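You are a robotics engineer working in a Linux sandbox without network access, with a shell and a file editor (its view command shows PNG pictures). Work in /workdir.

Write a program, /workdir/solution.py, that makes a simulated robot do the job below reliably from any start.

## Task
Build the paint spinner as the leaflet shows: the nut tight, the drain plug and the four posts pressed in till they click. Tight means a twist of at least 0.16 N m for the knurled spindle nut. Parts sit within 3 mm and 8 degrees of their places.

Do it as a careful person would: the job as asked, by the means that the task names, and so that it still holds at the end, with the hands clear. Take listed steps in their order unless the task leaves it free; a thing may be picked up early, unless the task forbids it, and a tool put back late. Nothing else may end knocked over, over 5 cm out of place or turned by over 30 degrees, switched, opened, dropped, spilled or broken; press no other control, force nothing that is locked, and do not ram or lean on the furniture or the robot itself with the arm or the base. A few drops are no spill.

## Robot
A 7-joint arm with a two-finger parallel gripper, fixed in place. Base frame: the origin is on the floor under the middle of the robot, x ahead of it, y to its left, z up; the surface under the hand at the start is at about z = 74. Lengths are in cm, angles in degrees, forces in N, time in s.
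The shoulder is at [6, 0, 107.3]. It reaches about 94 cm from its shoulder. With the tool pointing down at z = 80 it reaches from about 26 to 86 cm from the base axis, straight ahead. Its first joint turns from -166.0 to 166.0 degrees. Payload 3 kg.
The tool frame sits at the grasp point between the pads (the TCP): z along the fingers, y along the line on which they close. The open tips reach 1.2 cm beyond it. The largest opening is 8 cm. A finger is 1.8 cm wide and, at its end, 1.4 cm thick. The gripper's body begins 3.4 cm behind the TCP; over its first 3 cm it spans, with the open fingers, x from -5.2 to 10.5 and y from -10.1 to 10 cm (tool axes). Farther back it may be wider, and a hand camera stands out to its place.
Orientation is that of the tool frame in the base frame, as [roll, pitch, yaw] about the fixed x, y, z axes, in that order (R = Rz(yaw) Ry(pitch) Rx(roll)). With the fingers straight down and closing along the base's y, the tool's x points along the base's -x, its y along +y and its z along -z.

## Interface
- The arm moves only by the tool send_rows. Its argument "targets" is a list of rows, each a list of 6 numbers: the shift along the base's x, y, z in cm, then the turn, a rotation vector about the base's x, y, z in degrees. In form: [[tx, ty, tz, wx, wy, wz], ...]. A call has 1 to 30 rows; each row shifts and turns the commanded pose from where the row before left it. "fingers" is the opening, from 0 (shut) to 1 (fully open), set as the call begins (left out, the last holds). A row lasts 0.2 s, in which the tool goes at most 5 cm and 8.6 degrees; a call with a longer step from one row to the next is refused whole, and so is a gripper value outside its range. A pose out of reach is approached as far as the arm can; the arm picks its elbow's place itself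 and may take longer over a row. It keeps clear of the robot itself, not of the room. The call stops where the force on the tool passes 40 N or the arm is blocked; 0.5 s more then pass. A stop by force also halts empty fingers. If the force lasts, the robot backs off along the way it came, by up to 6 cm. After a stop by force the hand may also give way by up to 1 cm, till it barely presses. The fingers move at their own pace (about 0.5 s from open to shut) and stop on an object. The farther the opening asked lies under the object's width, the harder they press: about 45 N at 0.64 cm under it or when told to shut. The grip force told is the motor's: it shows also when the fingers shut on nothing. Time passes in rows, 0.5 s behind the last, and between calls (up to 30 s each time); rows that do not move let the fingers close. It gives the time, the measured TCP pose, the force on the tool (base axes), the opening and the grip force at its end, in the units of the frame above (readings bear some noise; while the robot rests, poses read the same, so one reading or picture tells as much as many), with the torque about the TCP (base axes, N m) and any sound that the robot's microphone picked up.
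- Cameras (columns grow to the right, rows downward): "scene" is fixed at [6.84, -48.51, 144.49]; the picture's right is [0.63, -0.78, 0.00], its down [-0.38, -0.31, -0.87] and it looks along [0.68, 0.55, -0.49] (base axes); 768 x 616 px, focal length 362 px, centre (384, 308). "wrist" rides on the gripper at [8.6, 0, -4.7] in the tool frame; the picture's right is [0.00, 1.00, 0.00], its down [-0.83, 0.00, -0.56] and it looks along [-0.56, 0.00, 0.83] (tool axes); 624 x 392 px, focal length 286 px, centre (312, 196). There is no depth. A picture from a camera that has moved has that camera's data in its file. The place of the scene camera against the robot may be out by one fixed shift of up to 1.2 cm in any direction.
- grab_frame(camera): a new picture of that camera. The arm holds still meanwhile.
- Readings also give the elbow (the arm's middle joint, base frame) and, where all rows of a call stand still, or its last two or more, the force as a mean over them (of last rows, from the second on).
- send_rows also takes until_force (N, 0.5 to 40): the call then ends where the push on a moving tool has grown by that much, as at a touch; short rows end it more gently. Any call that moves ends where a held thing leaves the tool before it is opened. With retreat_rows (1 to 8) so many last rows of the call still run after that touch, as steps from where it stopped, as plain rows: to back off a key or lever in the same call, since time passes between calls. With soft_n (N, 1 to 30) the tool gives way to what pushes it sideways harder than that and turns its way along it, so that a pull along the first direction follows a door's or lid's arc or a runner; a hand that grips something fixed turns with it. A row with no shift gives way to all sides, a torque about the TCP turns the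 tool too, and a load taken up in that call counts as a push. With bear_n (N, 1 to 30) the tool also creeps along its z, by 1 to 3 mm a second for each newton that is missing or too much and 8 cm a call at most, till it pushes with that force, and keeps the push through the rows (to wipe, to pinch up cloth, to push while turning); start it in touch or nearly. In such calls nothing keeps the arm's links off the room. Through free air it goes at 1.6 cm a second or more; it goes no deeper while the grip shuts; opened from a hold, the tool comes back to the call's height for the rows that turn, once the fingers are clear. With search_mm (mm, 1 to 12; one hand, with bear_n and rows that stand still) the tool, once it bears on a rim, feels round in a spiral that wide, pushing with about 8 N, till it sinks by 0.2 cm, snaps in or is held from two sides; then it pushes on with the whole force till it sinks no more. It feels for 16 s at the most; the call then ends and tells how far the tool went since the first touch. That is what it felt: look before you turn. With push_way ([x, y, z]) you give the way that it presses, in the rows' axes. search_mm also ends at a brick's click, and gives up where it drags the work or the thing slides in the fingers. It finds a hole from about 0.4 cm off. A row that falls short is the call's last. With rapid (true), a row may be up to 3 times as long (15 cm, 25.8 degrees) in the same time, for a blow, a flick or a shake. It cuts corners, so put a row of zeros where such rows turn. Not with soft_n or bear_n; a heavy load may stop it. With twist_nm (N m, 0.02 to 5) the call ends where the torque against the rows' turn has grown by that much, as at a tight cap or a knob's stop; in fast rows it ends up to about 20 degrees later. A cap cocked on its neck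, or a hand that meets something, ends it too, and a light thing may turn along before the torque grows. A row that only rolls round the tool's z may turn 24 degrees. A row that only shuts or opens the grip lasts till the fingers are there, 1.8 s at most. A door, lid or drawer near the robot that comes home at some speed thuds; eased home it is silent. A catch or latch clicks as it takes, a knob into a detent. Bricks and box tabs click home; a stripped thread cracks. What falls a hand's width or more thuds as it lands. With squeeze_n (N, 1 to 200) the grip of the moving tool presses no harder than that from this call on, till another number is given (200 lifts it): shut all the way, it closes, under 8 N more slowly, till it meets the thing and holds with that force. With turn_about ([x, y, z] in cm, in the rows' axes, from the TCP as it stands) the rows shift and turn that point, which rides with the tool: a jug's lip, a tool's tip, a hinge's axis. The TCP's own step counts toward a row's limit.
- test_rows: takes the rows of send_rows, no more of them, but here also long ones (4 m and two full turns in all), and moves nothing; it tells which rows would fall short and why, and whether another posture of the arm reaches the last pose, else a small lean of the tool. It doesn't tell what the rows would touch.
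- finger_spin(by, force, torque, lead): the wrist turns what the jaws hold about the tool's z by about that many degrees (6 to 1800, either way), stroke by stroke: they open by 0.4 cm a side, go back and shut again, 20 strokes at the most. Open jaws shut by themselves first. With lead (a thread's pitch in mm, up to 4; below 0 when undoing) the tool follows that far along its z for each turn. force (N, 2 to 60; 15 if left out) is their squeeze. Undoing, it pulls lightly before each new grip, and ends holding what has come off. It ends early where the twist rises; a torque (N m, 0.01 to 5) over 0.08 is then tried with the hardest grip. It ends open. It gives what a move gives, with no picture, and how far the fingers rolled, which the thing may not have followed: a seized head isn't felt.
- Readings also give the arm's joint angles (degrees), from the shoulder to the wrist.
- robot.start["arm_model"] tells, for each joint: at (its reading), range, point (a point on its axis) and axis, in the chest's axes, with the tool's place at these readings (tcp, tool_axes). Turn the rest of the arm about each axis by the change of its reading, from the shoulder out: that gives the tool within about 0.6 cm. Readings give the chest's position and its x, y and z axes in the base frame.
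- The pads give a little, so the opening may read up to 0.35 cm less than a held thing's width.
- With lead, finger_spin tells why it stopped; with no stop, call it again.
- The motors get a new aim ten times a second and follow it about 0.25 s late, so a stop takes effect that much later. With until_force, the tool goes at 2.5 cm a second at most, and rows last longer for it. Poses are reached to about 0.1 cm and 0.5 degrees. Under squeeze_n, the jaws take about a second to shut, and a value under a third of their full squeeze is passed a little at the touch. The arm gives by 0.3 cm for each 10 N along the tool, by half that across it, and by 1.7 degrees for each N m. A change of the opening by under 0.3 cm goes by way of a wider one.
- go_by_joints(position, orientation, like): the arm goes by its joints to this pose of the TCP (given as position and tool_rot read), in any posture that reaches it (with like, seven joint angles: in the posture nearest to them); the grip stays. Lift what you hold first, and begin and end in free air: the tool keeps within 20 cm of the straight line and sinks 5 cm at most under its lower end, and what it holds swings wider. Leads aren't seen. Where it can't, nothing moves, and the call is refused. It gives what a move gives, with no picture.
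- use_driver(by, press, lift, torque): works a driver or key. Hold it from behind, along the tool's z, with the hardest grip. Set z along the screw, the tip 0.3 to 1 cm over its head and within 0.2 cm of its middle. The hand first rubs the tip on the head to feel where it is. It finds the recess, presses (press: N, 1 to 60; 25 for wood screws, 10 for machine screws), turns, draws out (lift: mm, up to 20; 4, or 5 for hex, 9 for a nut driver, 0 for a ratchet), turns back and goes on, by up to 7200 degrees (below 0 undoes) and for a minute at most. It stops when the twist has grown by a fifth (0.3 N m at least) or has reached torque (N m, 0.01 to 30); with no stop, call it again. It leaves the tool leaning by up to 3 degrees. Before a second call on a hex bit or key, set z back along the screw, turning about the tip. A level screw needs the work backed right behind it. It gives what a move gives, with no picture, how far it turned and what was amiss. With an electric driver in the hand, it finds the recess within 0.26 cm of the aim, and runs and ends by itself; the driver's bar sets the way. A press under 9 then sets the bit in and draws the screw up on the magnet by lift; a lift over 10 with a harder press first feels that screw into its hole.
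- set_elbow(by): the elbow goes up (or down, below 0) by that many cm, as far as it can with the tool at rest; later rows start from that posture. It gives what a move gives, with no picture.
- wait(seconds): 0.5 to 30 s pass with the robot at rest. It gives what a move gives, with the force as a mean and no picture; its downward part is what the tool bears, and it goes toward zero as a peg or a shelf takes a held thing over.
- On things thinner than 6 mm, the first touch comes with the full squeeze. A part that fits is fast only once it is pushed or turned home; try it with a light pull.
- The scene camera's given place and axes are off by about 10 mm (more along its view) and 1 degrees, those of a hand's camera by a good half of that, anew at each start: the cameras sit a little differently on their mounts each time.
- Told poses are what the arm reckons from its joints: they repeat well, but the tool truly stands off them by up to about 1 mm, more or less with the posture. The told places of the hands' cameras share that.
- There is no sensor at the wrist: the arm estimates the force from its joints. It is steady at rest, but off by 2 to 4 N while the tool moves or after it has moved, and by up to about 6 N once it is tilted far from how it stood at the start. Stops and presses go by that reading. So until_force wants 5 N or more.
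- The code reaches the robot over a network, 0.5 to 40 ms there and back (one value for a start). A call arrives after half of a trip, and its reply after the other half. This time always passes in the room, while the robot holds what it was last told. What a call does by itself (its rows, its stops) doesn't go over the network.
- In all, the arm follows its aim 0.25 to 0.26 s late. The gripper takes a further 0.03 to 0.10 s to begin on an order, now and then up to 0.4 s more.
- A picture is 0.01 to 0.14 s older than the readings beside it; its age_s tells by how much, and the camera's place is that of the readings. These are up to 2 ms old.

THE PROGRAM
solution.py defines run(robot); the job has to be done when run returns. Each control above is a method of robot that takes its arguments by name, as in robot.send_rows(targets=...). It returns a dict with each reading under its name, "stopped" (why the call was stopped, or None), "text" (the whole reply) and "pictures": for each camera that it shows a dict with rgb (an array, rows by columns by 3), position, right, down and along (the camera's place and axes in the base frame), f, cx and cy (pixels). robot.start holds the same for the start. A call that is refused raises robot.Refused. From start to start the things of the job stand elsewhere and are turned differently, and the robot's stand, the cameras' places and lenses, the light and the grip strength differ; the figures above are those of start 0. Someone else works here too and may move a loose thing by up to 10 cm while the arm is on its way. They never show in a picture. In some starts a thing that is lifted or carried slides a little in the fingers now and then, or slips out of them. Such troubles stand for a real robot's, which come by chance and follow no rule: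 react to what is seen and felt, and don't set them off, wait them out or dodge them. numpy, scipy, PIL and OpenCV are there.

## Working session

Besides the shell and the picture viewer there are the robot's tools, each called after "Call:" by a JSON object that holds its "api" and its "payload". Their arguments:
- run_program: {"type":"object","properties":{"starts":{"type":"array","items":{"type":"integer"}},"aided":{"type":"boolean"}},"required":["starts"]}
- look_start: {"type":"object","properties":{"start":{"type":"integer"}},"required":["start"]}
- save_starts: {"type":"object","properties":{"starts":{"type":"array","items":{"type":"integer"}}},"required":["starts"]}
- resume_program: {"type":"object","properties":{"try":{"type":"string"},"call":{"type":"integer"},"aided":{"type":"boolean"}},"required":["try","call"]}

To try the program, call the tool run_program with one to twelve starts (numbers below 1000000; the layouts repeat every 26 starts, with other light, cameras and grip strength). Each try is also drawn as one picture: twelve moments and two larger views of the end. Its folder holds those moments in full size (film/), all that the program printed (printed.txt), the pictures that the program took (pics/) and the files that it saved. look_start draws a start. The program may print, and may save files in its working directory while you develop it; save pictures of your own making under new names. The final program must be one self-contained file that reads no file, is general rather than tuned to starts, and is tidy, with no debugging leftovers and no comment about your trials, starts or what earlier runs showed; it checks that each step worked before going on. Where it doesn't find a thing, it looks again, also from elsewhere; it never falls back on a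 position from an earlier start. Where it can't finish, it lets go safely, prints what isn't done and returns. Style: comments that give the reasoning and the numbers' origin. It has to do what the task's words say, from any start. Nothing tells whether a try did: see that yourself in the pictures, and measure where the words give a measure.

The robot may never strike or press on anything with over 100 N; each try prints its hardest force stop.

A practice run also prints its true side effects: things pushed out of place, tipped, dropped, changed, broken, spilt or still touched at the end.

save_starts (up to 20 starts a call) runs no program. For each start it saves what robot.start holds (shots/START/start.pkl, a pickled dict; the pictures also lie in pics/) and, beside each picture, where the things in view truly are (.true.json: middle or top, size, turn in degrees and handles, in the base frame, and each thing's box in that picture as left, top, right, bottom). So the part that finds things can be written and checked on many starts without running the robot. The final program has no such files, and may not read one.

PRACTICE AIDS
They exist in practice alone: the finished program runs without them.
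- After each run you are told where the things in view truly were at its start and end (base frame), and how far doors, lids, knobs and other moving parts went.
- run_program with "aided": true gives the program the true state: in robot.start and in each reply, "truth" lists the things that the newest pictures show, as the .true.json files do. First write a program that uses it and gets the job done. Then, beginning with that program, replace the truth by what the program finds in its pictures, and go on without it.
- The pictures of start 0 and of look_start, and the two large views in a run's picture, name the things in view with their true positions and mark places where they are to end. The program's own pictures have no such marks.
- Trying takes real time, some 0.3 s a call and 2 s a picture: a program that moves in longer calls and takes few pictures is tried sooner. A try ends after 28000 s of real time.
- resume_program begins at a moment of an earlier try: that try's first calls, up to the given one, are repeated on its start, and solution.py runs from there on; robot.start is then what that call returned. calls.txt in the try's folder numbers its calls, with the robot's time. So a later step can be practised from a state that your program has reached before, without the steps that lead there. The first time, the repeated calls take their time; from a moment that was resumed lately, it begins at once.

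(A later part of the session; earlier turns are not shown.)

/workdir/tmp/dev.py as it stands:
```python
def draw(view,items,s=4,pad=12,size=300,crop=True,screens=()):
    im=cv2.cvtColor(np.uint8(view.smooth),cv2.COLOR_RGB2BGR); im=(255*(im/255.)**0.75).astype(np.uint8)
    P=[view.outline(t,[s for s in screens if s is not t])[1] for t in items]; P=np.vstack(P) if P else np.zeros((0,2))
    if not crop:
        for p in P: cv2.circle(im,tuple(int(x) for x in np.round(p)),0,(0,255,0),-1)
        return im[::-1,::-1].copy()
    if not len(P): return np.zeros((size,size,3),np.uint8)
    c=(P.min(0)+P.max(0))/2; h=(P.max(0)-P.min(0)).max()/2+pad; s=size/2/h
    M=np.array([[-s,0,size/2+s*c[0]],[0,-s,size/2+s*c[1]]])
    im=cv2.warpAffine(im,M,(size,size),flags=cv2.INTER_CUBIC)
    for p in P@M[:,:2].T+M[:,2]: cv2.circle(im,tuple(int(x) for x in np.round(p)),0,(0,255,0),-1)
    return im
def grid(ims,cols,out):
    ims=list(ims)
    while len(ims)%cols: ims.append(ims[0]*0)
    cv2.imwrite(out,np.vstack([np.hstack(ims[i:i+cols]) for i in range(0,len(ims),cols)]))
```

```bash
cd /workdir && cat src/c_parts.py src/d_fit.py
```

```text
# The parts' sizes were measured in close pictures.
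TABLE = 74.0
ARM_HOLE = 8.0      # from an arm's middle to each post's hole
DRAIN_HOLE = 9.4    # from the bowl's middle to its drain
BOWL_FLOOR = 0.45
HUB_FLANGE = 1.6
BORE = 0.52
PEGS = {"plug": 0.5, "red post": 0.7, "yellow post": 0.7}
REVERSIBLE = ("sleeve", "bearing", "washer", "nut", "red arm", "yellow arm")  # alike on both faces


def pin(colour, r, height, peg_r, peg):
    return Shape(colour).drum(r, peg, height, 1, bevel=0.04).drum(peg_r, 0, peg, 0.2, 0, 1.5)


def spinner_arm(colour):
    shape = Shape(colour).block((9.5, 1.4), 0, 0.8).bore((0.95, 0.95), 0, 0.8, low=1)
    for x in (-ARM_HOLE, ARM_HOLE):
        shape.bore(0.35, 0, 0.8, (x, 0), low=0)
    return shape


SHAPES = {
    "foot": Shape(SLATE, GREY).drum(7.95, 0.2, 1.88, 0.3, 1, 0).drum(1.5, 0, 6.0, 0, 0)
                              .drum(0.5, 6.0, 13.4, 0, 0).drum(0.4, 13.4, 14.9, 0, 0.5, bevel=0.05),
    # The two edges of the bowl's rim are easily mistaken for each other, so its tube counts most.
    "bowl": Shape(GREY).drum(12, 0.4, 5.03, top=0.4).bore(11.67, 0, 5.03, top=0.4, low=0)
                       .drum(11.8, 0, BOWL_FLOOR, 0, 0, 0).drum(2.0, BOWL_FLOOR, 4.03, 0, 0.3)
                       .bore(1.56, 0, 4.03, top=3, low=0),
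    "drain": Shape(BLACK).drum(1.0, 0, BOWL_FLOOR, 0, 1, 0).circle(0.6, BOWL_FLOOR, 0.3),
    "plug": pin(GREEN, 0.8, 2.7, 0.53, PEGS["plug"]),
    "sleeve": Shape(BLACK).drum(1.09, 0, 1.5).bore(BORE, 0, 1.5),
    "bearing": Shape(RED, GREY).drum(1.5, 0, 1, 0.3, 0.5).bore(BORE, 0, 1)
                               .circle(1.23, 1).circle(0.8, 1).circle(1.23, 0).circle(0.8, 0),
    "shield": Shape(BLUE).drum(2.7, 0, 0.8).drum(1.8, 0.8, 1.3, 0, 0.5, 0).bore(BORE, 0, 1.3),
    "hub": Shape(GREY, BLACK).drum(1.9, 0, HUB_FLANGE, 0.3).block((0.9, 0.9), HUB_FLANGE, 3.13)
                             .bore(BORE, 0, 3.13),
    "red arm": spinner_arm(RED),
    "yellow arm": spinner_arm(YELLOW),
    "washer": Shape(GREY).drum(1.4, 0, 0.2, 0, 1, 0).bore(0.54, 0, 0.2, low=0),
    "nut": Shape(YELLOW).drum(1.41, 0, 1.4, bevel=0.04).bore(0.4, 0, 1.4),
    "red post": pin(RED, 0.735, 4.1, 0.3, PEGS["red post"]),
    "yellow post": pin(YELLOW, 0.745, 3.3, 0.3, PEGS["yellow post"]),
    "rack": Shape(WOOD).block((12.9, 1.4), 0, 1.45, low=0.3),
    "rest": Shape(WOOD).block((5, 0.5), 0, 1.4, low=0.3),
    "block": Shape(WOOD).block((2.0, 0.47), 0, 1.4, low=0.3),
    "leaflet": Shape(GREY, KNOWN - 1).block((14.85, 21), 0, 0.3, low=0, wall=0),
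}


class Thing:
    """Something of a known kind at a known pose."""

    def __init__(self, kind, pose=Pose()):
        self.kind, self.shape, self.pose = kind, SHAPES[kind], pose

    @property
    def centre(self):
        return self.pose.out(Z * self.shape.height / 2)

    @property
    def lowest(self):
        return self.pose.out(np.vstack(self.shape.corners))[:, 2].min()

    def put(self, centre, R):
        self.pose = Pose(centre - R[:, 2] * self.shape.height / 2, R)
        return self


# ---------------------------------------------------------------- pictures

# The hand camera's told place in the tool frame; its axes are right, down and along.
MOUNT = Pose((8.58, 0, -4.71), np.array([(0, 1, 0), (-0.827, 0, -0.5622), (-0.5622, 0, 0.827)]).T)
FAINT_EDGE, CLEAR_EDGE = 0.025, 0.10  # contrast of the pictures' grain, and of a plain edge


def tints(rgb):
    """Log of red over green, green over blue, and brightness: the light only adds to each."""
    red, green, blue = np.moveaxis(rgb + 2, -1, 0)
    return np.log(red / green), np.log(green / blue), np.log((red + green + blue) / 3)


class Lens:
    """How the camera sits off its told place, and how the table looks through it."""

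    def __init__(self):
        self.values, self.offset, self.table_tint = np.zeros(6), Pose(), None

    def set(self, values):
        self.values, self.offset = values, Pose(values[:3], turn(values[3:]))

    def balance(self, views):
        """The table is the one large brown surface; the floor and the walls are much greyer."""
        warm, yellow, light = tints(np.array([view.smooth[::4, ::4] for view in views]))
        brown = (abs(warm - yellow) < 0.12) & (light > np.log(60))
        brown &= warm > np.percentile(warm[brown], 85) - 0.07
        self.table_tint = [np.median(tint[brown]) for tint in (warm, yellow, light)]


class View:
    """A picture and where it was taken from."""

    def __init__(self, picture, lens, opening):
        axes = np.array([picture[key] for key in ("right", "down", "along")], float).T
        self.told = Pose(picture["position"], Rotation.from_matrix(axes).as_matrix())
        self.f, self.centre = picture["f"], np.array([picture["cx"], picture["cy"]]) - 0.5
        self.smooth = cv2.GaussianBlur(np.asarray(picture["rgb"], np.float32), (0, 0), 0.7)
        self.size = np.array(self.smooth.shape[1::-1])
        self.lens, self.opening = lens, opening
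        self.mask_fingers()

    @property
    def camera(self):
        return self.told @ self.lens.offset

    def pixels(self, points):
        q = self.camera.into(points)
        return self.centre + self.f * q[..., :2] / np.maximum(q[..., 2:], 0.01)

    def mask(self, bodies):
        """The pixels covered by convex bodies, each given by its corners."""
        mask = np.zeros(self.smooth.shape[:2], np.uint8)
        for corners in bodies:
            corners = corners[self.camera.into(corners)[:, 2] > 1]
            if len(corners):
                hull = cv2.convexHull(np.round(self.pixels(corners)).astype(np.int32))
                cv2.fillConvexPoly(mask, hull, 1)
                cv2.polylines(mask, [hull], True, 1, 4)
        return mask > 0

    def mask_fingers(self):
        tool = self.told @ MOUNT.inverse()
        finger = np.array([(x, self.opening / 2 + y, z) for x in (-1, 1)
                           for y, z in ((0, 1.15), (1.5, 1.15), (0, -3), (2.6, -3))])
        self.fingers = self.mask([tool.out(finger * [1, side, 1]) for side in (-1, 1)])

    def shows(self, points):
        """Which points lie in the picture and not behind a finger, and their rows and columns."""
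        pixels = self.pixels(points)
        seen = np.all((pixels > 4) & (pixels < self.size - 5), -1)
        column, row = np.moveaxis((pixels * seen[..., None] + 0.5).astype(int), -1, 0)
        return seen & ~self.fingers[row, column], (row, column)

    def sees(self, points, screens):
        """Which points it shows with none of the screening things before them."""
        seen, eye = self.shows(points)[0], self.camera.p
        middle = points.mean(0) if len(points) else eye
        way, spread = unit(middle - eye), length(points - middle).max(initial=0)
        for screen in screens:
            if seen.any() and length(np.cross(screen.centre - eye, way)) < screen.shape.ball + spread:
                seen[seen] = ~screen.shape.hides(screen.pose.into(points[seen]), screen.pose.into(eye))
        return seen

    def colours(self):
        """Each pixel's colour. The limits lie between the materials' measured tints, less the table's."""
        warm, yellow, light = (a - b for a, b in zip(tints(self.smooth), self.lens.table_tint))
        brown, plain = warm + yellow, abs(warm - yellow) < 0.22
        rules = {
            RED: (warm - yellow > 0.22) & (light > -1.5),
            YELLOW: (yellow > 0.45) & (warm > -0.3) & (light > -1.5),
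            GREEN: (warm < -0.6) & (yellow > -0.1),
            BLUE: brown < -1.08,
            SLATE: (brown < -0.6) & plain,
            BLACK: (brown < -0.12) & (light < -0.5) | (light < -1.5),
            GREY: (brown < -0.22) & plain,
            WOOD: (yellow - warm > 0.07) & (brown > -0.1),
            BARE: plain,
        }
        return np.select(list(rules.values()), list(rules)).astype(np.uint16)

    def unexplained(self, things):
        """The colours, with those pixels marked KNOWN that the given things account for."""
        colours = self.colours.copy()
        for thing in things:
            covered = self.mask([thing.pose.out(corners) for corners in thing.shape.corners])
            colours[covered & (colours & thing.shape.colours > 0)] = KNOWN
        return colours

    def slopes(self):
        """The products xx, xy and yy of the colours' slopes, in the measure of contrast."""
        x, y = (cv2.Sobel(self.smooth, -1, *order, scale=1.5 / 8) for order in ((1, 0), (0, 1)))
        level = cv2.blur(self.smooth.mean(2), (7, 7)) + 25
        return np.dstack([np.sum(a * b, 2) / level ** 2 for a, b in ((x, x), (x, y), (y, y))])

    def contrast(self, pixels, normals, offsets):
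        """How sharply the colour changes across the normals, as a share of the brightness."""
        ahead, behind = (
            cv2.remap(self.smooth, np.float32(pixels[:, None] + normals[:, None] * (offsets + step)[:, None]),
                      None, cv2.INTER_LINEAR, borderMode=cv2.BORDER_REPLICATE) for step in (0.75, -0.75))
        return length(ahead - behind) / ((ahead + behind).mean((1, 2))[:, None] / 2 + 25)

    def outline(self, thing, screens):
        """The thing's visible edge points (own frame), their pixels, normals and weights."""
        points, tangents, weights = thing.shape.outline(thing.pose.into(self.camera.p))
        seen = self.sees(thing.pose.out(points), screens)
        points, tangents, weights = points[seen], tangents[seen], weights[seen]
        pixels = self.pixels(thing.pose.out(points))
        along = unit(self.pixels(thing.pose.out(points + 0.01 * tangents)) - pixels)
        return points, pixels, along[:, ::-1] * [1, -1], weights

    def match(self, thing, reach, screens):
        """Pairs the thing's edge points with the picture's edges within reach (pixels)."""
        points, pixels, normals, weights = self.outline(thing, screens)
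        if not len(points):
            return Match(points, pixels, normals, weights, weights)
        offsets = np.arange(-reach - 0.5, reach + 0.6, 0.5)
        c = self.contrast(pixels, normals, offsets)
        left, mid, right = c[:, :-2], c[:, 1:-1], c[:, 2:]
        clear = np.clip((mid - FAINT_EDGE) / (CLEAR_EDGE - FAINT_EDGE), 0, 1) * (mid >= left) * (mid > right)
        merit = clear * (1 + mid) * np.exp(-(offsets[1:-1] / reach) ** 2)
        row, best = np.arange(len(points)), merit.argmax(1)
        left, mid, right = left[row, best], mid[row, best], right[row, best]
        fine = np.clip(0.25 * (right - left) / np.maximum(2 * mid - left - right, 1e-6), -0.25, 0.25)
        found = pixels + normals * (offsets[best + 1] + fine)[:, None]
        return Match(points, found, normals, weights, clear[row, best])

    def match_patch(self, thing, *_):
        """Pairs the bounds of the thing's main body with those of the largest patch of its colour.

        That is rough, but right however far off the thing or the lens is thought to be.
        """
        patch = cv2.morphologyEx(np.uint8(self.colours == thing.shape.colour), cv2.MORPH_OPEN, np.ones((5, 5)))
        contours = cv2.findContours(patch, cv2.RETR_EXTERNAL, cv2.CHAIN_APPROX_SIMPLE)[0]
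        border = max(contours, key=cv2.contourArea, default=np.zeros((1, 1, 2), int))[:, 0]
        corners, normals = thing.shape.corners[0], ring(1, 24)[:, :2]
        points = corners[(self.pixels(thing.pose.out(corners)) @ normals.T).argmax(0)]
        found = border[(border @ normals.T).argmax(0)]
        return Match(points, found, normals, np.ones(24), np.all((found > 2) & (found < self.size - 3), 1))


# ---------------------------------------------------------------- fitting shapes to pictures

Match = collections.namedtuple("Match", "points found normals weights clear")


def misses(view, thing, match):
    return np.sum((view.pixels(thing.pose.out(match.points)) - match.found) * match.normals, 1)


def solve(residuals, weights, start, spread, scale):
    """Robust Gauss-Newton. The values are drawn to 0 with the given standard deviations."""
    values, free = np.array(start, float), np.flatnonzero(spread)
    prior, r = np.diag(1 / spread[free] ** 2), residuals(values)
    J = np.array([(residuals(values + 1e-3 * np.eye(len(values))[k]) - r) / 1e-3 for k in free])
    for _ in range(4):
        w = weights / (1 + (r / scale) ** 2) ** 2
        values[free] -= np.linalg.solve((J * w) @ J.T + prior, (J * w) @ r + prior @ values[free])
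        r = residuals(values)
    return values


def fit(things, views, spread, reaches, screens=(), lens_spread=0, axes=np.eye(3), pair=View.match):
    """Moves the things, and the lens if it has any spread, till their edges lie on the pictures'.

    spread says how far a thing may be off along and about the axes; 0 holds it fast. Edges are
    paired anew for each of the reaches.
    """
    lens, first = views[0].lens, [(thing.centre, thing.pose.R) for thing in things]
    values = np.r_[lens.values, np.zeros(6 * len(things))]
    spreads = np.r_[np.full(6, lens_spread), np.tile(spread, len(things))]

    def residuals(values):
        lens.set(values[:6])
        for thing, (centre, R), (shift, twist) in zip(things, first, values[6:].reshape(-1, 2, 3)):
            thing.put(centre + axes @ shift, turn(axes @ twist) @ R)
        return np.concatenate([misses(*sight) for sight in sights])

    for reach in reaches:
        sights = [(view, thing, pair(view, thing, reach, without(screens, thing)))
                  for view in views for thing in things]
        sights = [sight for sight in sights if sight[2].clear.any()]
        if sights:
            weights = np.concatenate([match.weights * match.clear for _, _, match in sights])
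            values = solve(residuals, weights, values, spreads, 0.3 + reach / 3)


def slide(thing, views, shifts, screens):
    """Shifts the thing by that one of the shifts which lays most of its edges on the pictures'."""
    merit = np.zeros(len(shifts))
    for view in views:
        outline = view.outline(thing, without(screens, thing))
        points, _, normals, weights = (a[::len(a) // 80 + 1] for a in outline)
        seen, at = view.shows(thing.pose.out(points) + shifts[:, None])
        products = normals[:, [0, 0, 1]] * normals[:, [0, 1, 1]] * [1, 2, 1]
        slopes = view.slopes[at]
        # An edge that runs across the expected one counts for nothing.
        across = 2 * np.einsum("spk,pk->sp", slopes, products) - slopes[..., 0] - slopes[..., 2]
        merit += (seen * np.minimum(np.sqrt(np.maximum(across, 0)), 2 * CLEAR_EDGE)) @ weights
    if merit.any():
        thing.pose = thing.pose.shifted(shifts[merit.argmax()])


def square(reach, step):
    """Level shifts up to the reach."""
    span = np.arange(-int(reach / step), int(reach / step) + 1) * step
    return lattice(span, span, [0]).reshape(-1, 3)


def edge_support(thing, views, screens):
    """The share of the thing's visible edges that the pictures have within about a pixel."""
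    found = total = 0.0
    for view in views:
        match = view.match(thing, 2, without(screens, thing))
        found += np.sum(match.weights * match.clear * np.exp(-(misses(view, thing, match) / 1.3) ** 4))
        total += match.weights.sum()
    return found / (total + 3)


def colour_support(thing, views, screens):
    """How far the thing's visible body has its colours, and how much of it is visible."""
    points, right = thing.pose.out(thing.shape.body), []
    for view in views:
        seen = points[view.sees(points, without(screens, thing))]
        right.extend(view.colours[view.shows(seen)[1]] & thing.shape.colours > 0)
    enough = 0.35 if thing.shape.colours & GREY else 0.7  # steel walls mirror the table
    return min(1, sum(right) / (len(right) + 1) / enough), len(right) / len(points)


def support(thing, views, screens):
    return edge_support(thing, views, screens) * colour_support(thing, views, screens)[0]
```

```bash
cd /workdir && cat src/e_find.py src/f_motion.py
```

```text
# ---------------------------------------------------------------- finding things

STANDING, ANYHOW = (1, 1, 0, 0, 0, 10), (1, 1, 0.5, 10, 10, 10)  # spreads for fit
FOUND = 0.5  # support: things score 0.6 to 0.95 where they are, look-alikes and shadows under 0.4


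class Scan:
    """Several views, read together: a thing has its colour at its place in all that show it."""

    def __init__(self, views, known):
        self.views, self.known = views, list(known)
        self.colours = {view: view.unexplained(known) for view in views}

    def share(self, colours, points):
        """How far the views agree that the points have one of the colours; near views count more."""
        votes, voters = np.zeros((2, *points.shape[:-1]))
        for view in self.views:
            seen, at = view.shows(points)
            colour, weight = self.colours[view][at], seen / np.sum((points - view.camera.p) ** 2, -1)
            votes += weight * (colour & colours > 0)
            voters += weight * np.where(colour == KNOWN, 0.25, 1)
        return votes / (voters + 1e-4)

    def nearest(self, point):
        """The scan of just those few views that show the point best."""
        near, showing = copy.copy(self), [view for view in self.views if view.shows(point)[0]]
        near.views = sorted(showing, key=lambda view: length(view.camera.p - point))[:5]
        return near

    def spots(self, kind, area, allowed):
        """The likeliest places of the kind's colour on a level lattice, the best first."""
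        shape, cell = SHAPES[kind], length(area[1, 0] - area[0, 0])
        share = np.zeros(allowed.shape, np.float32)
        share[allowed] = self.share(shape.colour, area[allowed] + Z * np.clip(shape.height, 0.5, 1.2))
        blur = min(shape.radius * 0.6, 4) / cell
        share = ndimage.gaussian_filter(share, blur) - 0.7 * ndimage.gaussian_filter(share, 3 * blur)
        peaks = (share == ndimage.maximum_filter(share, int(3 * blur) | 1)) & (share > 0.03)
        return area[peaks][np.argsort(-share[peaks])]

    def guesses(self, kind, spot, turns):
        """For each turn, the thing where its body best covers its colour round the spot; best first."""
        shape = SHAPES[kind]
        cell = 0.2 + shape.ball / 80
        slack = int((0.7 + 0.4 * shape.ball) / cell)
        reach = slack + int((1.1 * shape.ball + 1.2) / cell)
        bodies = [Thing(kind).put(spot, R) for R in turns]
        for thing in bodies:
            # An arm may lie on its rests or on the table; between the two, the fit finds either.
            thing.pose.p[2] += spot[2] - thing.lowest + (0.9 if "arm" in kind and thing.pose.tilt < 1 else 0)
        cells = [np.round((thing.pose.out(np.vstack([shape.body, shape.halo])) - spot) / cell).astype(int)
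                 for thing in bodies]
        span = np.arange(-reach, reach + 1)
        volume = spot + cell * lattice(span, span, np.arange(max(c[:, 2].max() for c in cells) + 1))
        share = self.share(shape.colours, volume)
        shifts = square(slack, 1)
        worth = np.r_[np.full(len(shape.body), 1 / len(shape.body)), np.full(len(shape.halo), -1 / len(shape.halo))]
        merits = []
        for thing, own in zip(bodies, cells):
            x, y, z = np.moveaxis(own + shifts[:, None] + [reach, reach, 0], -1, 0)
            merit = (share[x, y, z] * (z >= 0)) @ worth
            thing.pose = thing.pose.shifted(cell * shifts[merit.argmax()])
            merits.append(merit.max())
        return [bodies[k] for k in np.argsort(merits)[::-1] if merits[k] > 0.15]

    def identify(self, kind, spot):
        """The thing of this kind at the spot, however it lies, with its support."""
        near, best = self.nearest(spot + Z), (0.0, None)
        for odd, turns in enumerate(lies(kind)):
            if not near.views or best[0] > 0.8 or not turns:
                break
            for thing in near.guesses(kind, spot, turns)[:8 if odd else 6 if kind == "hub" else 3]:
                best = max(best, near.judge(thing, odd), key=lambda entry: entry[0])
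        if kind in PEGS and best[1] and best[1].pose.tilt > 30:
            # Only the small peg tells which way round a pin lies: try it end for end.
            ends = Pose(Z * (SHAPES[kind].height + PEGS[kind]), turn(X * 180))
            best = max(best, near.judge(Thing(kind, best[1].pose @ ends), True), key=lambda entry: entry[0])
        return best

    def judge(self, thing, odd):
        """Fits the thing and scores it. An odd lie has more freedom to fit, and has to earn its place."""
        spread = ANYHOW if odd or "arm" in thing.kind else STANDING
        slide(thing, self.views, square(3.5 if thing.kind == "bowl" else 0.8, 0.13), self.known)
        fit([thing], self.views, spread, (10, 8, 5, 3, 2) if "arm" in thing.kind else (3, 3, 2), self.known)
        return support(thing, self.views, self.known) - 0.06 * odd, thing

    def find(self, kind, area, allowed):
        best = FOUND, None
        for spot in self.spots(kind, area, allowed)[:5]:
            best = max(best, self.identify(kind, spot), key=lambda entry: entry[0])
            if best[0] > 0.7:
                break
        return best

    def table(self, area):
        """Which points of the lattice lie on the table top, a finger's width from its edge."""
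        bare = ndimage.binary_opening(self.share(BARE, area) > 0.5, iterations=8)
        patches = ndimage.label(bare)[0]
        largest = np.argwhere(patches == np.bincount(patches[bare], minlength=1).argmax())
        top = np.zeros(bare.shape, np.uint8)
        cv2.fillConvexPoly(top, cv2.convexHull(np.int32(largest[:, ::-1])), 1)
        return ndimage.binary_erosion(top, iterations=6)

    def leaflet(self, area, table):
        """The leaflet stands where the bare table ends in the longest straight line of white."""
        area, table = area[::3, ::3], table[::3, ::3]
        white, bare = (np.float32(self.share(colour, area) * table) for colour in (GREY, BARE))
        window = lattice(*[np.arange(-23, 24) * length(area[1, 0] - area[0, 0])] * 2, [0])[:, :, 0]
        merits = []
        for yaw in range(-90, 90, 3):
            behind, along, _ = np.moveaxis(window @ turn(Z * yaw), -1, 0)
            bands = [np.float32((abs(behind - offset) < 1.5) & (abs(along) < 21)) for offset in (1.5, -1.5)]
            merits.append(np.prod([cv2.filter2D(a, -1, b / b.sum()) for a, b in zip((white, bare), bands)], 0))
        k, i, j = np.unravel_index(np.argmax(merits), np.shape(merits))
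        R = turn(Z * (3 * k - 90)) @ turn(-Y * 60)  # it leans back by 30 degrees
        sheet = Thing("leaflet").put(area[i, j] + R[:, 0] * 14.85, R)
        fit([sheet], self.views, (2, 2, 0.1, 2, 2, 5), (10, 6, 3))
        return sheet


def lies(kind):
    """The turns in which a thing usually stands, and those in which it may lie or lean."""
    oblong = not np.isscalar(SHAPES[kind].solids[0][0])
    usual = [turn(Z * yaw) for yaw in (range(0, 180, 5) if oblong else range(0, 90, 15) if kind == "hub" else [0])]
    if "arm" in kind:
        return usual, [R @ turn(X * roll) for R in usual for roll in (-35, 35, 90)]
    if oblong or SHAPES[kind].ball > 4:
        return usual, []
    tilts = (35, 65, 90) if kind in REVERSIBLE else (35, 65, 90, 120)
    return usual, [turn(X * 180)] + [turn(Z * yaw) @ turn(Y * tilt) for yaw in range(0, 360, 30) for tilt in tilts]


# ---------------------------------------------------------------- the arm

# From the arm model: the shoulder, the two links, and the wrist's place behind and beside the TCP.
SHOULDER = np.array([6.0, 0.0, 107.3])
UPPER_ARM, UPPER_ARM_BEND, FOREARM, FOREARM_BEND = 32.66, 14.6, 39.28, 12.1
WRIST_BACK, WRIST_SIDE = 20.7, 8.8
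FINGERS_DOWN = np.diag([-1.0, 1.0, -1.0])
FULL_OPENING = 8.0
STILL = [0.0] * 6
TIP = 1.17  # how far the fingertips reach beyond the TCP, as felt on the table


def hand_turn(yaw, lean=0.0):
    """Fingers down, the camera looking toward yaw, the tips then swung that way by lean."""
    return turn(Z * yaw) @ turn(-Y * lean) @ FINGERS_DOWN


def bearing_of(point):
    return heading(np.asarray(point)[:2] - SHOULDER[:2])


def range_of(point):
    return length(np.asarray(point)[..., :2] - SHOULDER[:2])


def around(bearing, distance, z):
    return np.r_[SHOULDER[:2], z] + toward(bearing) * distance


Posture = collections.namedtuple("Posture", "joints wrist forearm")


def posture(tool):
    """The arm with its elbow up: its joint angles (the fourth 0 beyond reach) and two links' frames."""
    knuckle = tool.p - WRIST_BACK * tool.axis - SHOULDER
    outward = swing(-Z, tool.axis) @ toward(heading(knuckle))
    angles = np.radians(np.arange(-100, 101, 2))
    side = np.outer(np.cos(angles), outward) + np.outer(np.sin(angles), np.cross(tool.axis, outward))
    wrist = knuckle - WRIST_SIDE * side
    span = length(wrist)
    rise = np.arcsin(wrist[:, 2] / span)
    corner = [np.arccos(np.clip((a * a + span ** 2 - b * b) / (2 * a * span), -1, 1))
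              for a, b in ((UPPER_ARM, FOREARM), (FOREARM, UPPER_ARM))]
    upper = rise + corner[0] + np.radians(UPPER_ARM_BEND)
    lower = rise - corner[1] - np.radians(FOREARM_BEND)
    level = unit(wrist * [1, 1, 0])
    forearm = level * np.cos(lower)[:, None] + np.outer(np.sin(lower), Z)
    # The sixth joint's axis has to be square to the forearm.
    hinge = np.cross(tool.axis, side)
    k = np.argmin(abs(np.sum(hinge * forearm, 1)) + 0.03 * abs(angles))
    across = np.cross(level[k], Z)
    joints = np.degrees([
        np.arctan2(level[k, 1], level[k, 0]), np.pi / 2 - upper[k], 0,
        (upper[k] - lower[k]) * (span[k] < UPPER_ARM + FOREARM - 0.25),
        np.arctan2(np.cross(across, hinge[k]) @ forearm[k], across @ hinge[k]),
        np.arctan2(forearm[k] @ side[k], forearm[k] @ tool.axis),
        np.arctan2(side[k] @ tool.R[:, 1], -side[k] @ tool.R[:, 0])])
    joints[6] = wrap(joints[6] + 45) - 45
    frames = [np.c_[np.cross(hinge[k], z), hinge[k], z] for z in (tool.axis, forearm[k])]
    return Posture(joints, *(Pose(SHOULDER + wrist[k], R) for R in frames))


def strain(tool):
    """0 for a pose in easy reach, growing toward the joints' ends, and endless beyond them."""
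    j = posture(tool).joints
    spare = np.array([97 - j[1], j[3] - 33, 168 - j[3], 110 - abs(j[4]), j[5] + 24, j[6] + 198, 108 - j[6]])
    return np.inf if spare.min() < 0 else np.sum(np.maximum(1 - spare / 20, 0))


def to_polar(tool):
    """Bearing, range, height, lean (2) and roll: the values in which ways are drawn straight.

    That keeps a way within reach, and the roll on the side that the last joint allows.
    """
    bearing = bearing_of(tool.p)
    local = turn(-Z * bearing) @ tool.R
    lean = swing(-Z, local[:, 2])
    roll = heading(-(lean.T @ local)[:, 0])
    seventh = posture(tool).joints[6]
    return np.r_[bearing, range_of(tool.p), tool.p[2], turn_of(lean)[:2], wrap(roll + seventh) - seventh]


def from_polar(v):
    return Pose(around(*v[:3]), turn(Z * v[0]) @ turn([v[3], v[4], 0]) @ hand_turn(v[5]))


def sweep(start, goal, step):
    """The poses of a way round the robot, no more than a row apart."""
    a, b = to_polar(start), to_polar(goal)
    d = b - a
    distance = length(np.array([np.radians(d[0]) * max(a[1], b[1]), d[1], d[2]]))
    n = int(max(distance / step, (abs(d[0] + d[5]) + length(d[3:5])) / 7.5)) + 1
    return [from_polar(a + d * (k + 1) / n) for k in range(n)]


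def rows_between(a, b, step=4.9):
    change = np.r_[b.p - a.p, turn_of(b.R @ a.R.T)]
    n = int(max(length(change[:3]) / step, length(change[3:]) / 8.5)) + 1
    return [(change / n).tolist()] * n


def viewpoint(point, yaw, lean, distance):
    """The tool pose that has the point in the middle of the picture, at that distance."""
    R = hand_turn(yaw, lean)
    return Pose(point - R @ MOUNT.out(Z * distance), R)


class Setback(Exception):
    """A step has not worked, and may be tried again."""


class Arm:
    """The robot's controls, with the latest readings and the pose that was last commanded."""

    def __init__(self, robot):
        self.robot, self.lens, self.heard = robot, Lens(), ""
        self.note(robot.start)
        self.aim = self.pose

    def note(self, reply):
        self.reply = reply
        self.pose = Pose(reply["position"],
                         Rotation.from_euler("xyz", reply["tool_rot"], degrees=True).as_matrix())
        self.opening = reply["grip_width"]
        self.force = np.array(reply.get("mean force", reply["force"]), float)
        self.stopped = reply["stopped"] or ""
        self.heard += str(reply.get("heard", ""))

    def send(self, rows, goal, **options):
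        """Runs the rows that lead to the goal; tells whether the tool got there."""
        for k in range(0, len(rows), 30):
            self.note(self.robot.send_rows(targets=rows[k:k + 30], **options))
            if self.stopped:
                break
        arrived = not self.stopped and self.near(goal, 0.5, 2.5)
        self.aim = goal if arrived else self.pose
        return arrived

    def near(self, goal, distance, angle):
        return length(goal.p - self.pose.p) < distance and length(turn_of(goal.R @ self.pose.R.T)) < angle

    def follow(self, poses, step=4.9, **options):
        rows = [row for a, b in zip([self.aim] + poses, poses) for row in rows_between(a, b, step)]
        return self.send(rows, poses[-1], **options)

    def settle(self, goal, within=0.04):
        """Makes up for what the joints' friction leaves short of a nearby goal."""
        for _ in range(4):
            if not self.near(goal, within, 0.4):
                self.send(rows_between(self.pose, goal, 0.5), goal)
        self.aim = goal

    def feel(self, goal, step, force=6):
        """Goes to the goal unless it meets something; 6 N is just over the force's error."""
        return self.follow([goal], step, until_force=force)

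    def press(self, force, search):
        """Bears down, and feels round for a way in if the part sits on a rim."""
        self.send([STILL] * 3, self.aim, bear_n=force, search_mm=search, push_way=[0, 0, -1])
        self.aim = self.pose

    def square_up(self, limit):
        """Rows let the elbow drift sideways, which would end at a joint's limit: bring it back up."""
        if abs(self.reply["joint angles"][2]) > limit:
            angles = Rotation.from_matrix(self.aim.R).as_euler("xyz", degrees=True)
            with contextlib.suppress(self.robot.Refused):
                self.note(self.robot.go_by_joints(position=self.aim.p.tolist(), orientation=angles.tolist(),
                                                  like=posture(self.aim).joints.tolist()))

    def open(self, width):
        self.send([STILL] * 2, self.aim, fingers=float(min(width / FULL_OPENING, 1)))

    def shut(self, squeeze):
        self.send([STILL] * 6, self.aim, fingers=0.0, squeeze_n=squeeze)

    def look(self):
        return View(self.robot.grab_frame(camera="wrist")["pictures"]["wrist"], self.lens, self.opening)
```

```bash
cd /workdir && cat src/g_plan.py tmp/data.py tmp/det.py tmp/truth.py
```

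```text
# ---------------------------------------------------------------- room for the hand

# Boxes as (low corner, high corner), measured in pictures of the robot. Those of the hand are in
# the tool's frame and mirrored in y; a finger's y counts from its pad.
FINGER = np.array([[(-0.9, 0, -1), (0.9, 1.45, TIP)], [(-1.05, 0.3, -2), (1.05, 2.1, -0.8)],
                   [(-1.15, 0.9, -3.5), (1.15, 2.7, -1.8)]])
HAND = np.array([[(-2, -10.2, -6), (2, 10.2, -3.45)], [(-2.8, -10.3, -12), (2.8, 10.3, -6)],
                 [(-5.3, -1.8, -9), (0, 1.8, -4.9)], [(0, -0.7, -11), (9, 0.7, -6.5)],
                 [(-4, -9.6, -16.5), (4, 9.6, -11.8)], [(-4.5, -4.5, -21), (4.5, 4.5, -11.5)]])
CAMERA = np.array([[(-1.5, -1.5, -3.5), (1.5, 1.5, 0)]])
WRIST = np.array([[(-5, -5.7, -8), (9, 5.7, 5.2)]])
FOREARM_BOXES = np.array([[(-5.5, -13, -24), (5.5, -4, 5.5)], [(-6, -6, -40), (6, 6, -12)]])
TIGHTEST, AMPLE = 0.1, 0.7  # room that will just do, and room that leaves no doubt


def box_gap(boxes, points):
    return np.maximum(boxes[:, :1] - points, points - boxes[:, 1:]).max(-1).min(initial=np.inf)


def box_bottom(boxes, frame):
    return frame.p[2] + (boxes * frame.R[2]).min(1).sum(-1).min()


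class Obstacles:
    """Things as points. Each counts as solid down to the table, so a free pose is free above too."""

    def __init__(self, things, lens):
        self.lens, layers = lens, []
        for thing in things:
            skin = thing.pose.out(thing.shape.skin)
            layers += [skin - Z * drop for drop in np.arange(0, 1 if thing.kind == "leaflet" else 15, 2)]
        points = np.vstack(layers)
        points = points[points[:, 2] > TABLE + 0.1]
        # One point in each small cell will do; the highest, since the hand comes from above.
        points = points[np.argsort(-points[:, 2])]
        self.points = points[np.unique(np.round(points / [0.15, 0.15, 1.5]), axis=0, return_index=True)[1]]
        self.high = self.points[self.points[:, 2] > TABLE + 3]

    def room(self, tool, opening, closed=None):
        """The least gap round the robot while the fingers go between the two openings.

        Gaps count for less the less exactly that part of the robot is known.
        """
        near = self.points[length(self.points - tool.out(-Z * 8)) < 17]
        local, camera, arm = tool.into(near), tool @ MOUNT @ self.lens.offset, posture(tool)
        fingers = FINGER + np.outer([opening if closed is None else closed, opening], Y) / 2
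        gaps = [box_gap(fingers, np.where(Y > 0, abs(local), local)[length(local) < 9])]
        for boxes, frame, points, doubt in ((HAND, tool, near, 1.5), (CAMERA, camera, near, 1.5),
                                            (WRIST, arm.wrist, self.high, 3),
                                            (FOREARM_BOXES, arm.forearm, self.high, 3)):
            bottom = box_bottom(boxes, frame)
            gaps.append(min(bottom - TABLE, box_gap(boxes, frame.into(points[points[:, 2] > bottom - 5]))) / doubt)
        return min(gaps)

    def gap(self, shape, pose):
        return shape.gap(pose.into(self.points)).min()

    def cost(self, tool, opening, closed=None):
        """How awkward the pose is: 0 if easy, endless if it can't be taken."""
        effort = strain(tool)
        room = self.room(tool, opening, closed) if effort < np.inf else 0
        return effort + 5 * max(AMPLE - room, 0) ** 2 if room >= TIGHTEST else np.inf


# ---------------------------------------------------------------- choosing grips

# Where a part is held: its width there, the wall's stretch along its axis, a point in that
# stretch, and how far beyond the TCP that point lies. Pins and arms are held so high that the
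# fingertips stay above what they are set on.
Hold = collections.namedtuple("Hold", "width low high point depth")
HOLDS = {
    "bowl": Hold(0.35, 2, 5, 3.6, 0),
    "plug": Hold(1.6, 0.5, 2.7, 2.6, 0),
    "sleeve": Hold(2.2, 0, 1.5, 0.75, 0.45),
    "bearing": Hold(3.0, 0, 1, 0.5, 0.45),
    "shield": Hold(5.4, 0, 0.8, 0.4, 0.45),
    "hub": Hold(3.8, 0, 1.6, 1.2, 0.3),
    "red arm": Hold(2.8, 0, 0.8, 0.4, 0.95),
    "yellow arm": Hold(2.8, 0, 0.8, 0.4, 0.95),
    "washer": Hold(2.8, 0, 0.2, 0.1, 0.6),
    "nut": Hold(2.8, 0, 1.4, 0.9, 0.45),
    "red post": Hold(1.5, 0.7, 4.1, 3.3, 0),
    "yellow post": Hold(1.5, 0.7, 3.3, 2.6, 0),
}
LEANS = (3, 6, 10, 15, 20, 25, 30, 35, 40, 45, 50, 55, 60)
PLAY = 0.9  # how much wider than a part the fingers open

# A pose that a part may be brought to, how unwelcome it is, and from how high it may slide there.
Target = collections.namedtuple("Target", "pose cost slack", defaults=(0, 0))
# grip is the tool's pose in the part's frame; release is the part's pose when it is let go.
Plan = collections.namedtuple("Plan", "cost grip width opening target release")


def grips(part, floor):
    """Yields (cost, tool pose, width) for the ways in which the part can be held where it is."""
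    hold, pose = HOLDS[part.kind], part.pose
    middle = pose.out(Z * hold.point)
    if part.kind == "bowl":
        pinches = [(middle + 11.85 * way, side * way, 0) for way in ring(1, 36) @ pose.R.T for side in (1, -1)]
    elif "arm" in part.kind:
        across = pose.R[:, 1] if abs(pose.R[2, 1]) < 0.25 else unit(np.cross(Z, pose.R[:, 0]))
        pinches = [(middle + along * pose.R[:, 0], side * across, 0.15 * abs(along))
                   for along in (0, 1, -1, 2, -2, 3.5, -3.5) for side in (1, -1)]
    else:
        level = unit(np.cross(Z, pose.axis)) if pose.tilt > 5 else toward(bearing_of(pose.p))
        level = unit(level - pose.axis * (level @ pose.axis))
        pinches = [(middle, turn(pose.axis * spin) @ level, 0) for spin in range(0, 360, 10)]
    wall = pose.out(np.outer(np.linspace(hold.low, hold.high, 12), Z)) - middle
    thin = part.kind == "washer" and pose.tilt < 10
    for point, across, cost in pinches:
        if abs(across[2]) > 0.3:
            continue
        down = unit(across * across[2] - Z)
        width = np.ptp(pose.out(part.shape.corners[0]) @ across) if "arm" in part.kind else hold.width
        for lean in (0, *LEANS, *-np.array(LEANS)):
            R = np.c_[np.cross(across, down), across, down] @ turn(Y * lean)
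            for aside in (0,) if part.shape.ball > 4 else (0, 0.5, -0.5):
                tool = Pose(point - R @ [aside, 0, hold.depth], R)
                tips = TIP * -R[2, 2] + 0.9 * abs(R[2, 0]) + (width / 2 + 2) * abs(R[2, 1])
                tool.p[2] = max(tool.p[2], floor + tips + (0.02 if thin else 0.18))
                x, _, z = tool.into(point + wall).T
                bite = np.min([0.9 - abs(x), TIP - z, z + 1], 0).max()
                if bite > (0.1 if thin else 0.25):
                    skew = min(angle_between(-tool.axis, pose.axis), 90)
                    yield (cost + (abs(lean) + skew) / 40 + abs(aside) + 4 * abs(across[2]), tool, width)


def best_release(grip, width, targets, obstacles):
    """The cheapest of the targets for this grip: (cost, target, the part's pose when let go)."""
    best = np.inf, None, None
    for target in sorted(targets, key=lambda target: target.cost):
        tool = target.pose @ grip
        if target.cost >= best[0] or tool.axis[2] > -0.35:
            continue
        # The wrist's roll costs a little, which keeps the camera on the robot's side.
        roll = abs(wrap(heading(-tool.R[:, 0]) - bearing_of(tool.p))) / 600
        if target.cost + roll + strain(tool) >= best[0]:
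            continue
        for lift in np.linspace(0, target.slack, int(np.ceil(target.slack / 0.5)) + 1)[::-1]:
            cost = target.cost + roll + 0.3 * lift + obstacles.cost(tool.shifted(Z * lift), width + PLAY, width)
            if cost == np.inf:
                break
            if cost < best[0]:
                best = cost, target.pose, target.pose.shifted(Z * lift)
    return best


def plan(part, floor, targets, obstacles):
    """The best way to take the part to one of the targets in one grip, if there is any."""
    picks, best = [], None
    for cost, tool, width in sorted(grips(part, floor), key=lambda grip: grip[0]):
        if best and cost > picks[0] + 2:
            break
        grip = part.pose.inverse() @ tool
        for play in (2 * PLAY if part.kind == "bowl" else PLAY, PLAY / 2):
            total = cost + obstacles.cost(tool, width + play, width) + (0.8 if play < PLAY else 0)
            if total < np.inf:
                break
        else:
            continue
        # Grips of a round part that differ only by a turn about its axis are let go alike.
        release = best_release(grip, width, targets, obstacles) if not best or total + picks[1] < best.cost else [np.inf]
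        if total + release[0] < (best.cost if best else np.inf):
            best = Plan(total + release[0], grip, width, width + play, *release[1:])
            picks = total, release[0] - 0.3
    return best


import glob,json,pickle,time,sys,os
for _f in sorted(glob.glob('/workdir/src/*.py')): exec(compile(open(_f).read(),_f,'exec'))
exec(open('/workdir/tmp/dev.py').read())
np.set_printoptions(precision=2,suppress=True,linewidth=200)
KIND={'splash bowl':'bowl','spacer sleeve':'sleeve','ball bearing':'bearing','paint shield':'shield','spinner hub':'hub','wide washer':'washer','red spinner arm':'red arm','yellow spinner arm':'yellow arm','drain plug':'plug','red canvas post':'red post','yellow canvas post':'yellow post','knurled spindle nut':'nut','cast spinner foot':'foot','leaflet':'leaflet'}
def picture(f):
    j=json.load(open(f[:-4]+'.json')); j['rgb']=cv2.imread(f)[...,::-1].copy(); return j
def load_run(d):
    L=json.load(open(d+'/log.json')); fs=sorted(glob.glob(d+'/pics/*_wrist.png'))[1:]
    assert len(fs)==len(L),(len(fs),len(L))
    lens=Lens(); views=[]; T={}
    for l,f in zip(L,fs):
        v=View(picture(f),lens,l['opening']); v.tag=l['tag']; v.truth=l['truth']; views.append(v)
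        for t in l['truth']:
            T.setdefault((t['name'],tuple(np.round(t['centre'][:2])) if 'post' in t['name'] else 0),t)
    T=[dict(t,kind=KIND[t['name']]) for t in T.values()]
    return views,lens,T
RUNS=sorted(glob.glob('/workdir/runs/016_start*'),key=lambda d:int(d.split('start')[1]))
PAL={0:(255,0,255),BARE:(60,80,110),WOOD:(150,200,255),GREY:(200,200,200),BLACK:(0,0,0),SLATE:(130,90,50),BLUE:(255,80,0),GREEN:(0,200,0),RED:(0,0,255),YELLOW:(0,255,255),KNOWN:(90,130,90)}
def labels(c):
    im=np.zeros((*c.shape,3),np.uint8)
    for k,v in PAL.items(): im[c==k]=v
    return im
def crop(v,p,half,size=200,lab=False,things=()):
    im=labels(v.colours) if lab else cv2.cvtColor(np.uint8(255*(v.smooth/255)**.75),cv2.COLOR_RGB2BGR)
    p=np.array(p,float); c=v.pixels(p); s=size/2/(half*v.f/v.camera.into(p)[2]); M=np.array([[-s,0,size/2+s*c[0]],[0,-s,size/2+s*c[1]]])
    im=cv2.warpAffine(im,M,(size,size),flags=cv2.INTER_NEAREST if lab else cv2.INTER_CUBIC)
    for t in things:
        for q in v.outline(t,without(things,t))[1]@M[:,:2].T+M[:,2]: cv2.circle(im,tuple(int(x) for x in np.round(q)),0,(0,255,0),-1)
    return im
def load_det(n):
    d=[r for r in RUNS if r.endswith('start%d'%n)][0]; views,lens,T=load_run(d)
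    val,lens.table_tint,th=pickle.load(open('tmp/det_%d.pkl'%n,'rb')); lens.set(val)
    for v in views: v.mask_fingers()
    return views,lens,T,[Thing(k,Pose(p,R)) for k,p,R in th]
exec(open('tmp/data.py').read())
sel=sys.argv[1:]
for d in RUNS:
    if sel and d.split('start')[1] not in sel: continue
    views,lens,T=load_run(d); t0=time.time()
    R1=[v for v in views if v.tag=='r1']; lens.balance(R1)
    area=lattice(np.arange(-10,110,1.),np.arange(-100,100,1.),[TABLE])[:,:,0]
    spot=Scan(R1,[]).spots('foot',area,range_of(area)<95)[0]
    foot=Thing('foot',upright(spot))
    F=[v for v in views if v.tag=='foot']; S=[v for v in views if len(v.tag)==2]
    fit([foot],F,[3,3,0,0,0,0],(100,30,10),lens_spread=.8,pair=View.match_patch)
    fit([foot],F,[3,3,0,0,0,0],(6,4,2,2),lens_spread=.8)
    for v in views: v.mask_fingers()
    fit([foot],S+F,[3,3,0,0,0,0],(5,3,2),lens_spread=.8)
    known=[foot]; print(d,'foot spot off',spot-foot.pose.p)
    area=lattice(np.arange(-15,115,.4),np.arange(-105,105,.4),[TABLE])[:,:,0]
    sc=Scan(S+F,[]); table=sc.table(area); leaf=sc.leaflet(area,table); known.append(leaf)
    print('leaflet',leaf.centre,leaf.pose.yaw,leaf.pose.tilt,edge_support(leaf,S+F,[]),[(t['centre'],t['yaw']) for t in T if t['kind']=='leaflet'],round(time.time()-t0))
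    q=leaf.pose.into(area); allowed=table&~((q[...,2]<0.5)&(abs(q[...,1])<22))&(range_of(area)<105)
    txt=''
    for kind in ['bowl','rack','red arm','yellow arm','rest','rest','block','shield','hub','plug','sleeve','nut','red post','red post','yellow post','yellow post','bearing','washer']:
        t1=time.time()
        sc,th=Scan(S+F,known).find(kind,area,allowed)
        if th is None: txt+=f' | {kind} MISSING'; continue
        known.append(th); tr=[t for t in T if t['kind']==kind]
        txt+=f' | {kind} {sc:.2f} {time.time()-t1:.0f}s'
        if tr:
            t=min(tr,key=lambda t:length(th.centre-t['centre'])); e=length(th.centre-t['centre']); tl=th.pose.tilt
            if e>.25 or abs(tl-t['tilt'])>2 or t['tilt']>2: txt+=f" [e {e:.2f} tilt {tl:.0f}/{t['tilt']}]"
    print(txt,round(time.time()-t0),flush=True)
    pickle.dump((lens.values,lens.table_tint,[(t.kind,t.pose.p,t.pose.R) for t in known]),open('tmp/det_%s.pkl'%d.split('start')[1],'wb'))
import json,pickle,numpy as np
def load(i):
    s=pickle.load(open(f'/workdir/shots/{i}/start.pkl','rb'))
    T={}
    for c in ('scene','wrist'):
        for t in json.load(open(f'/workdir/shots/{i}/pics/000_{c}.true.json'))['things']:
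            T[(t['name'],tuple(t['centre']))]=t
    return s,list(T.values())
```

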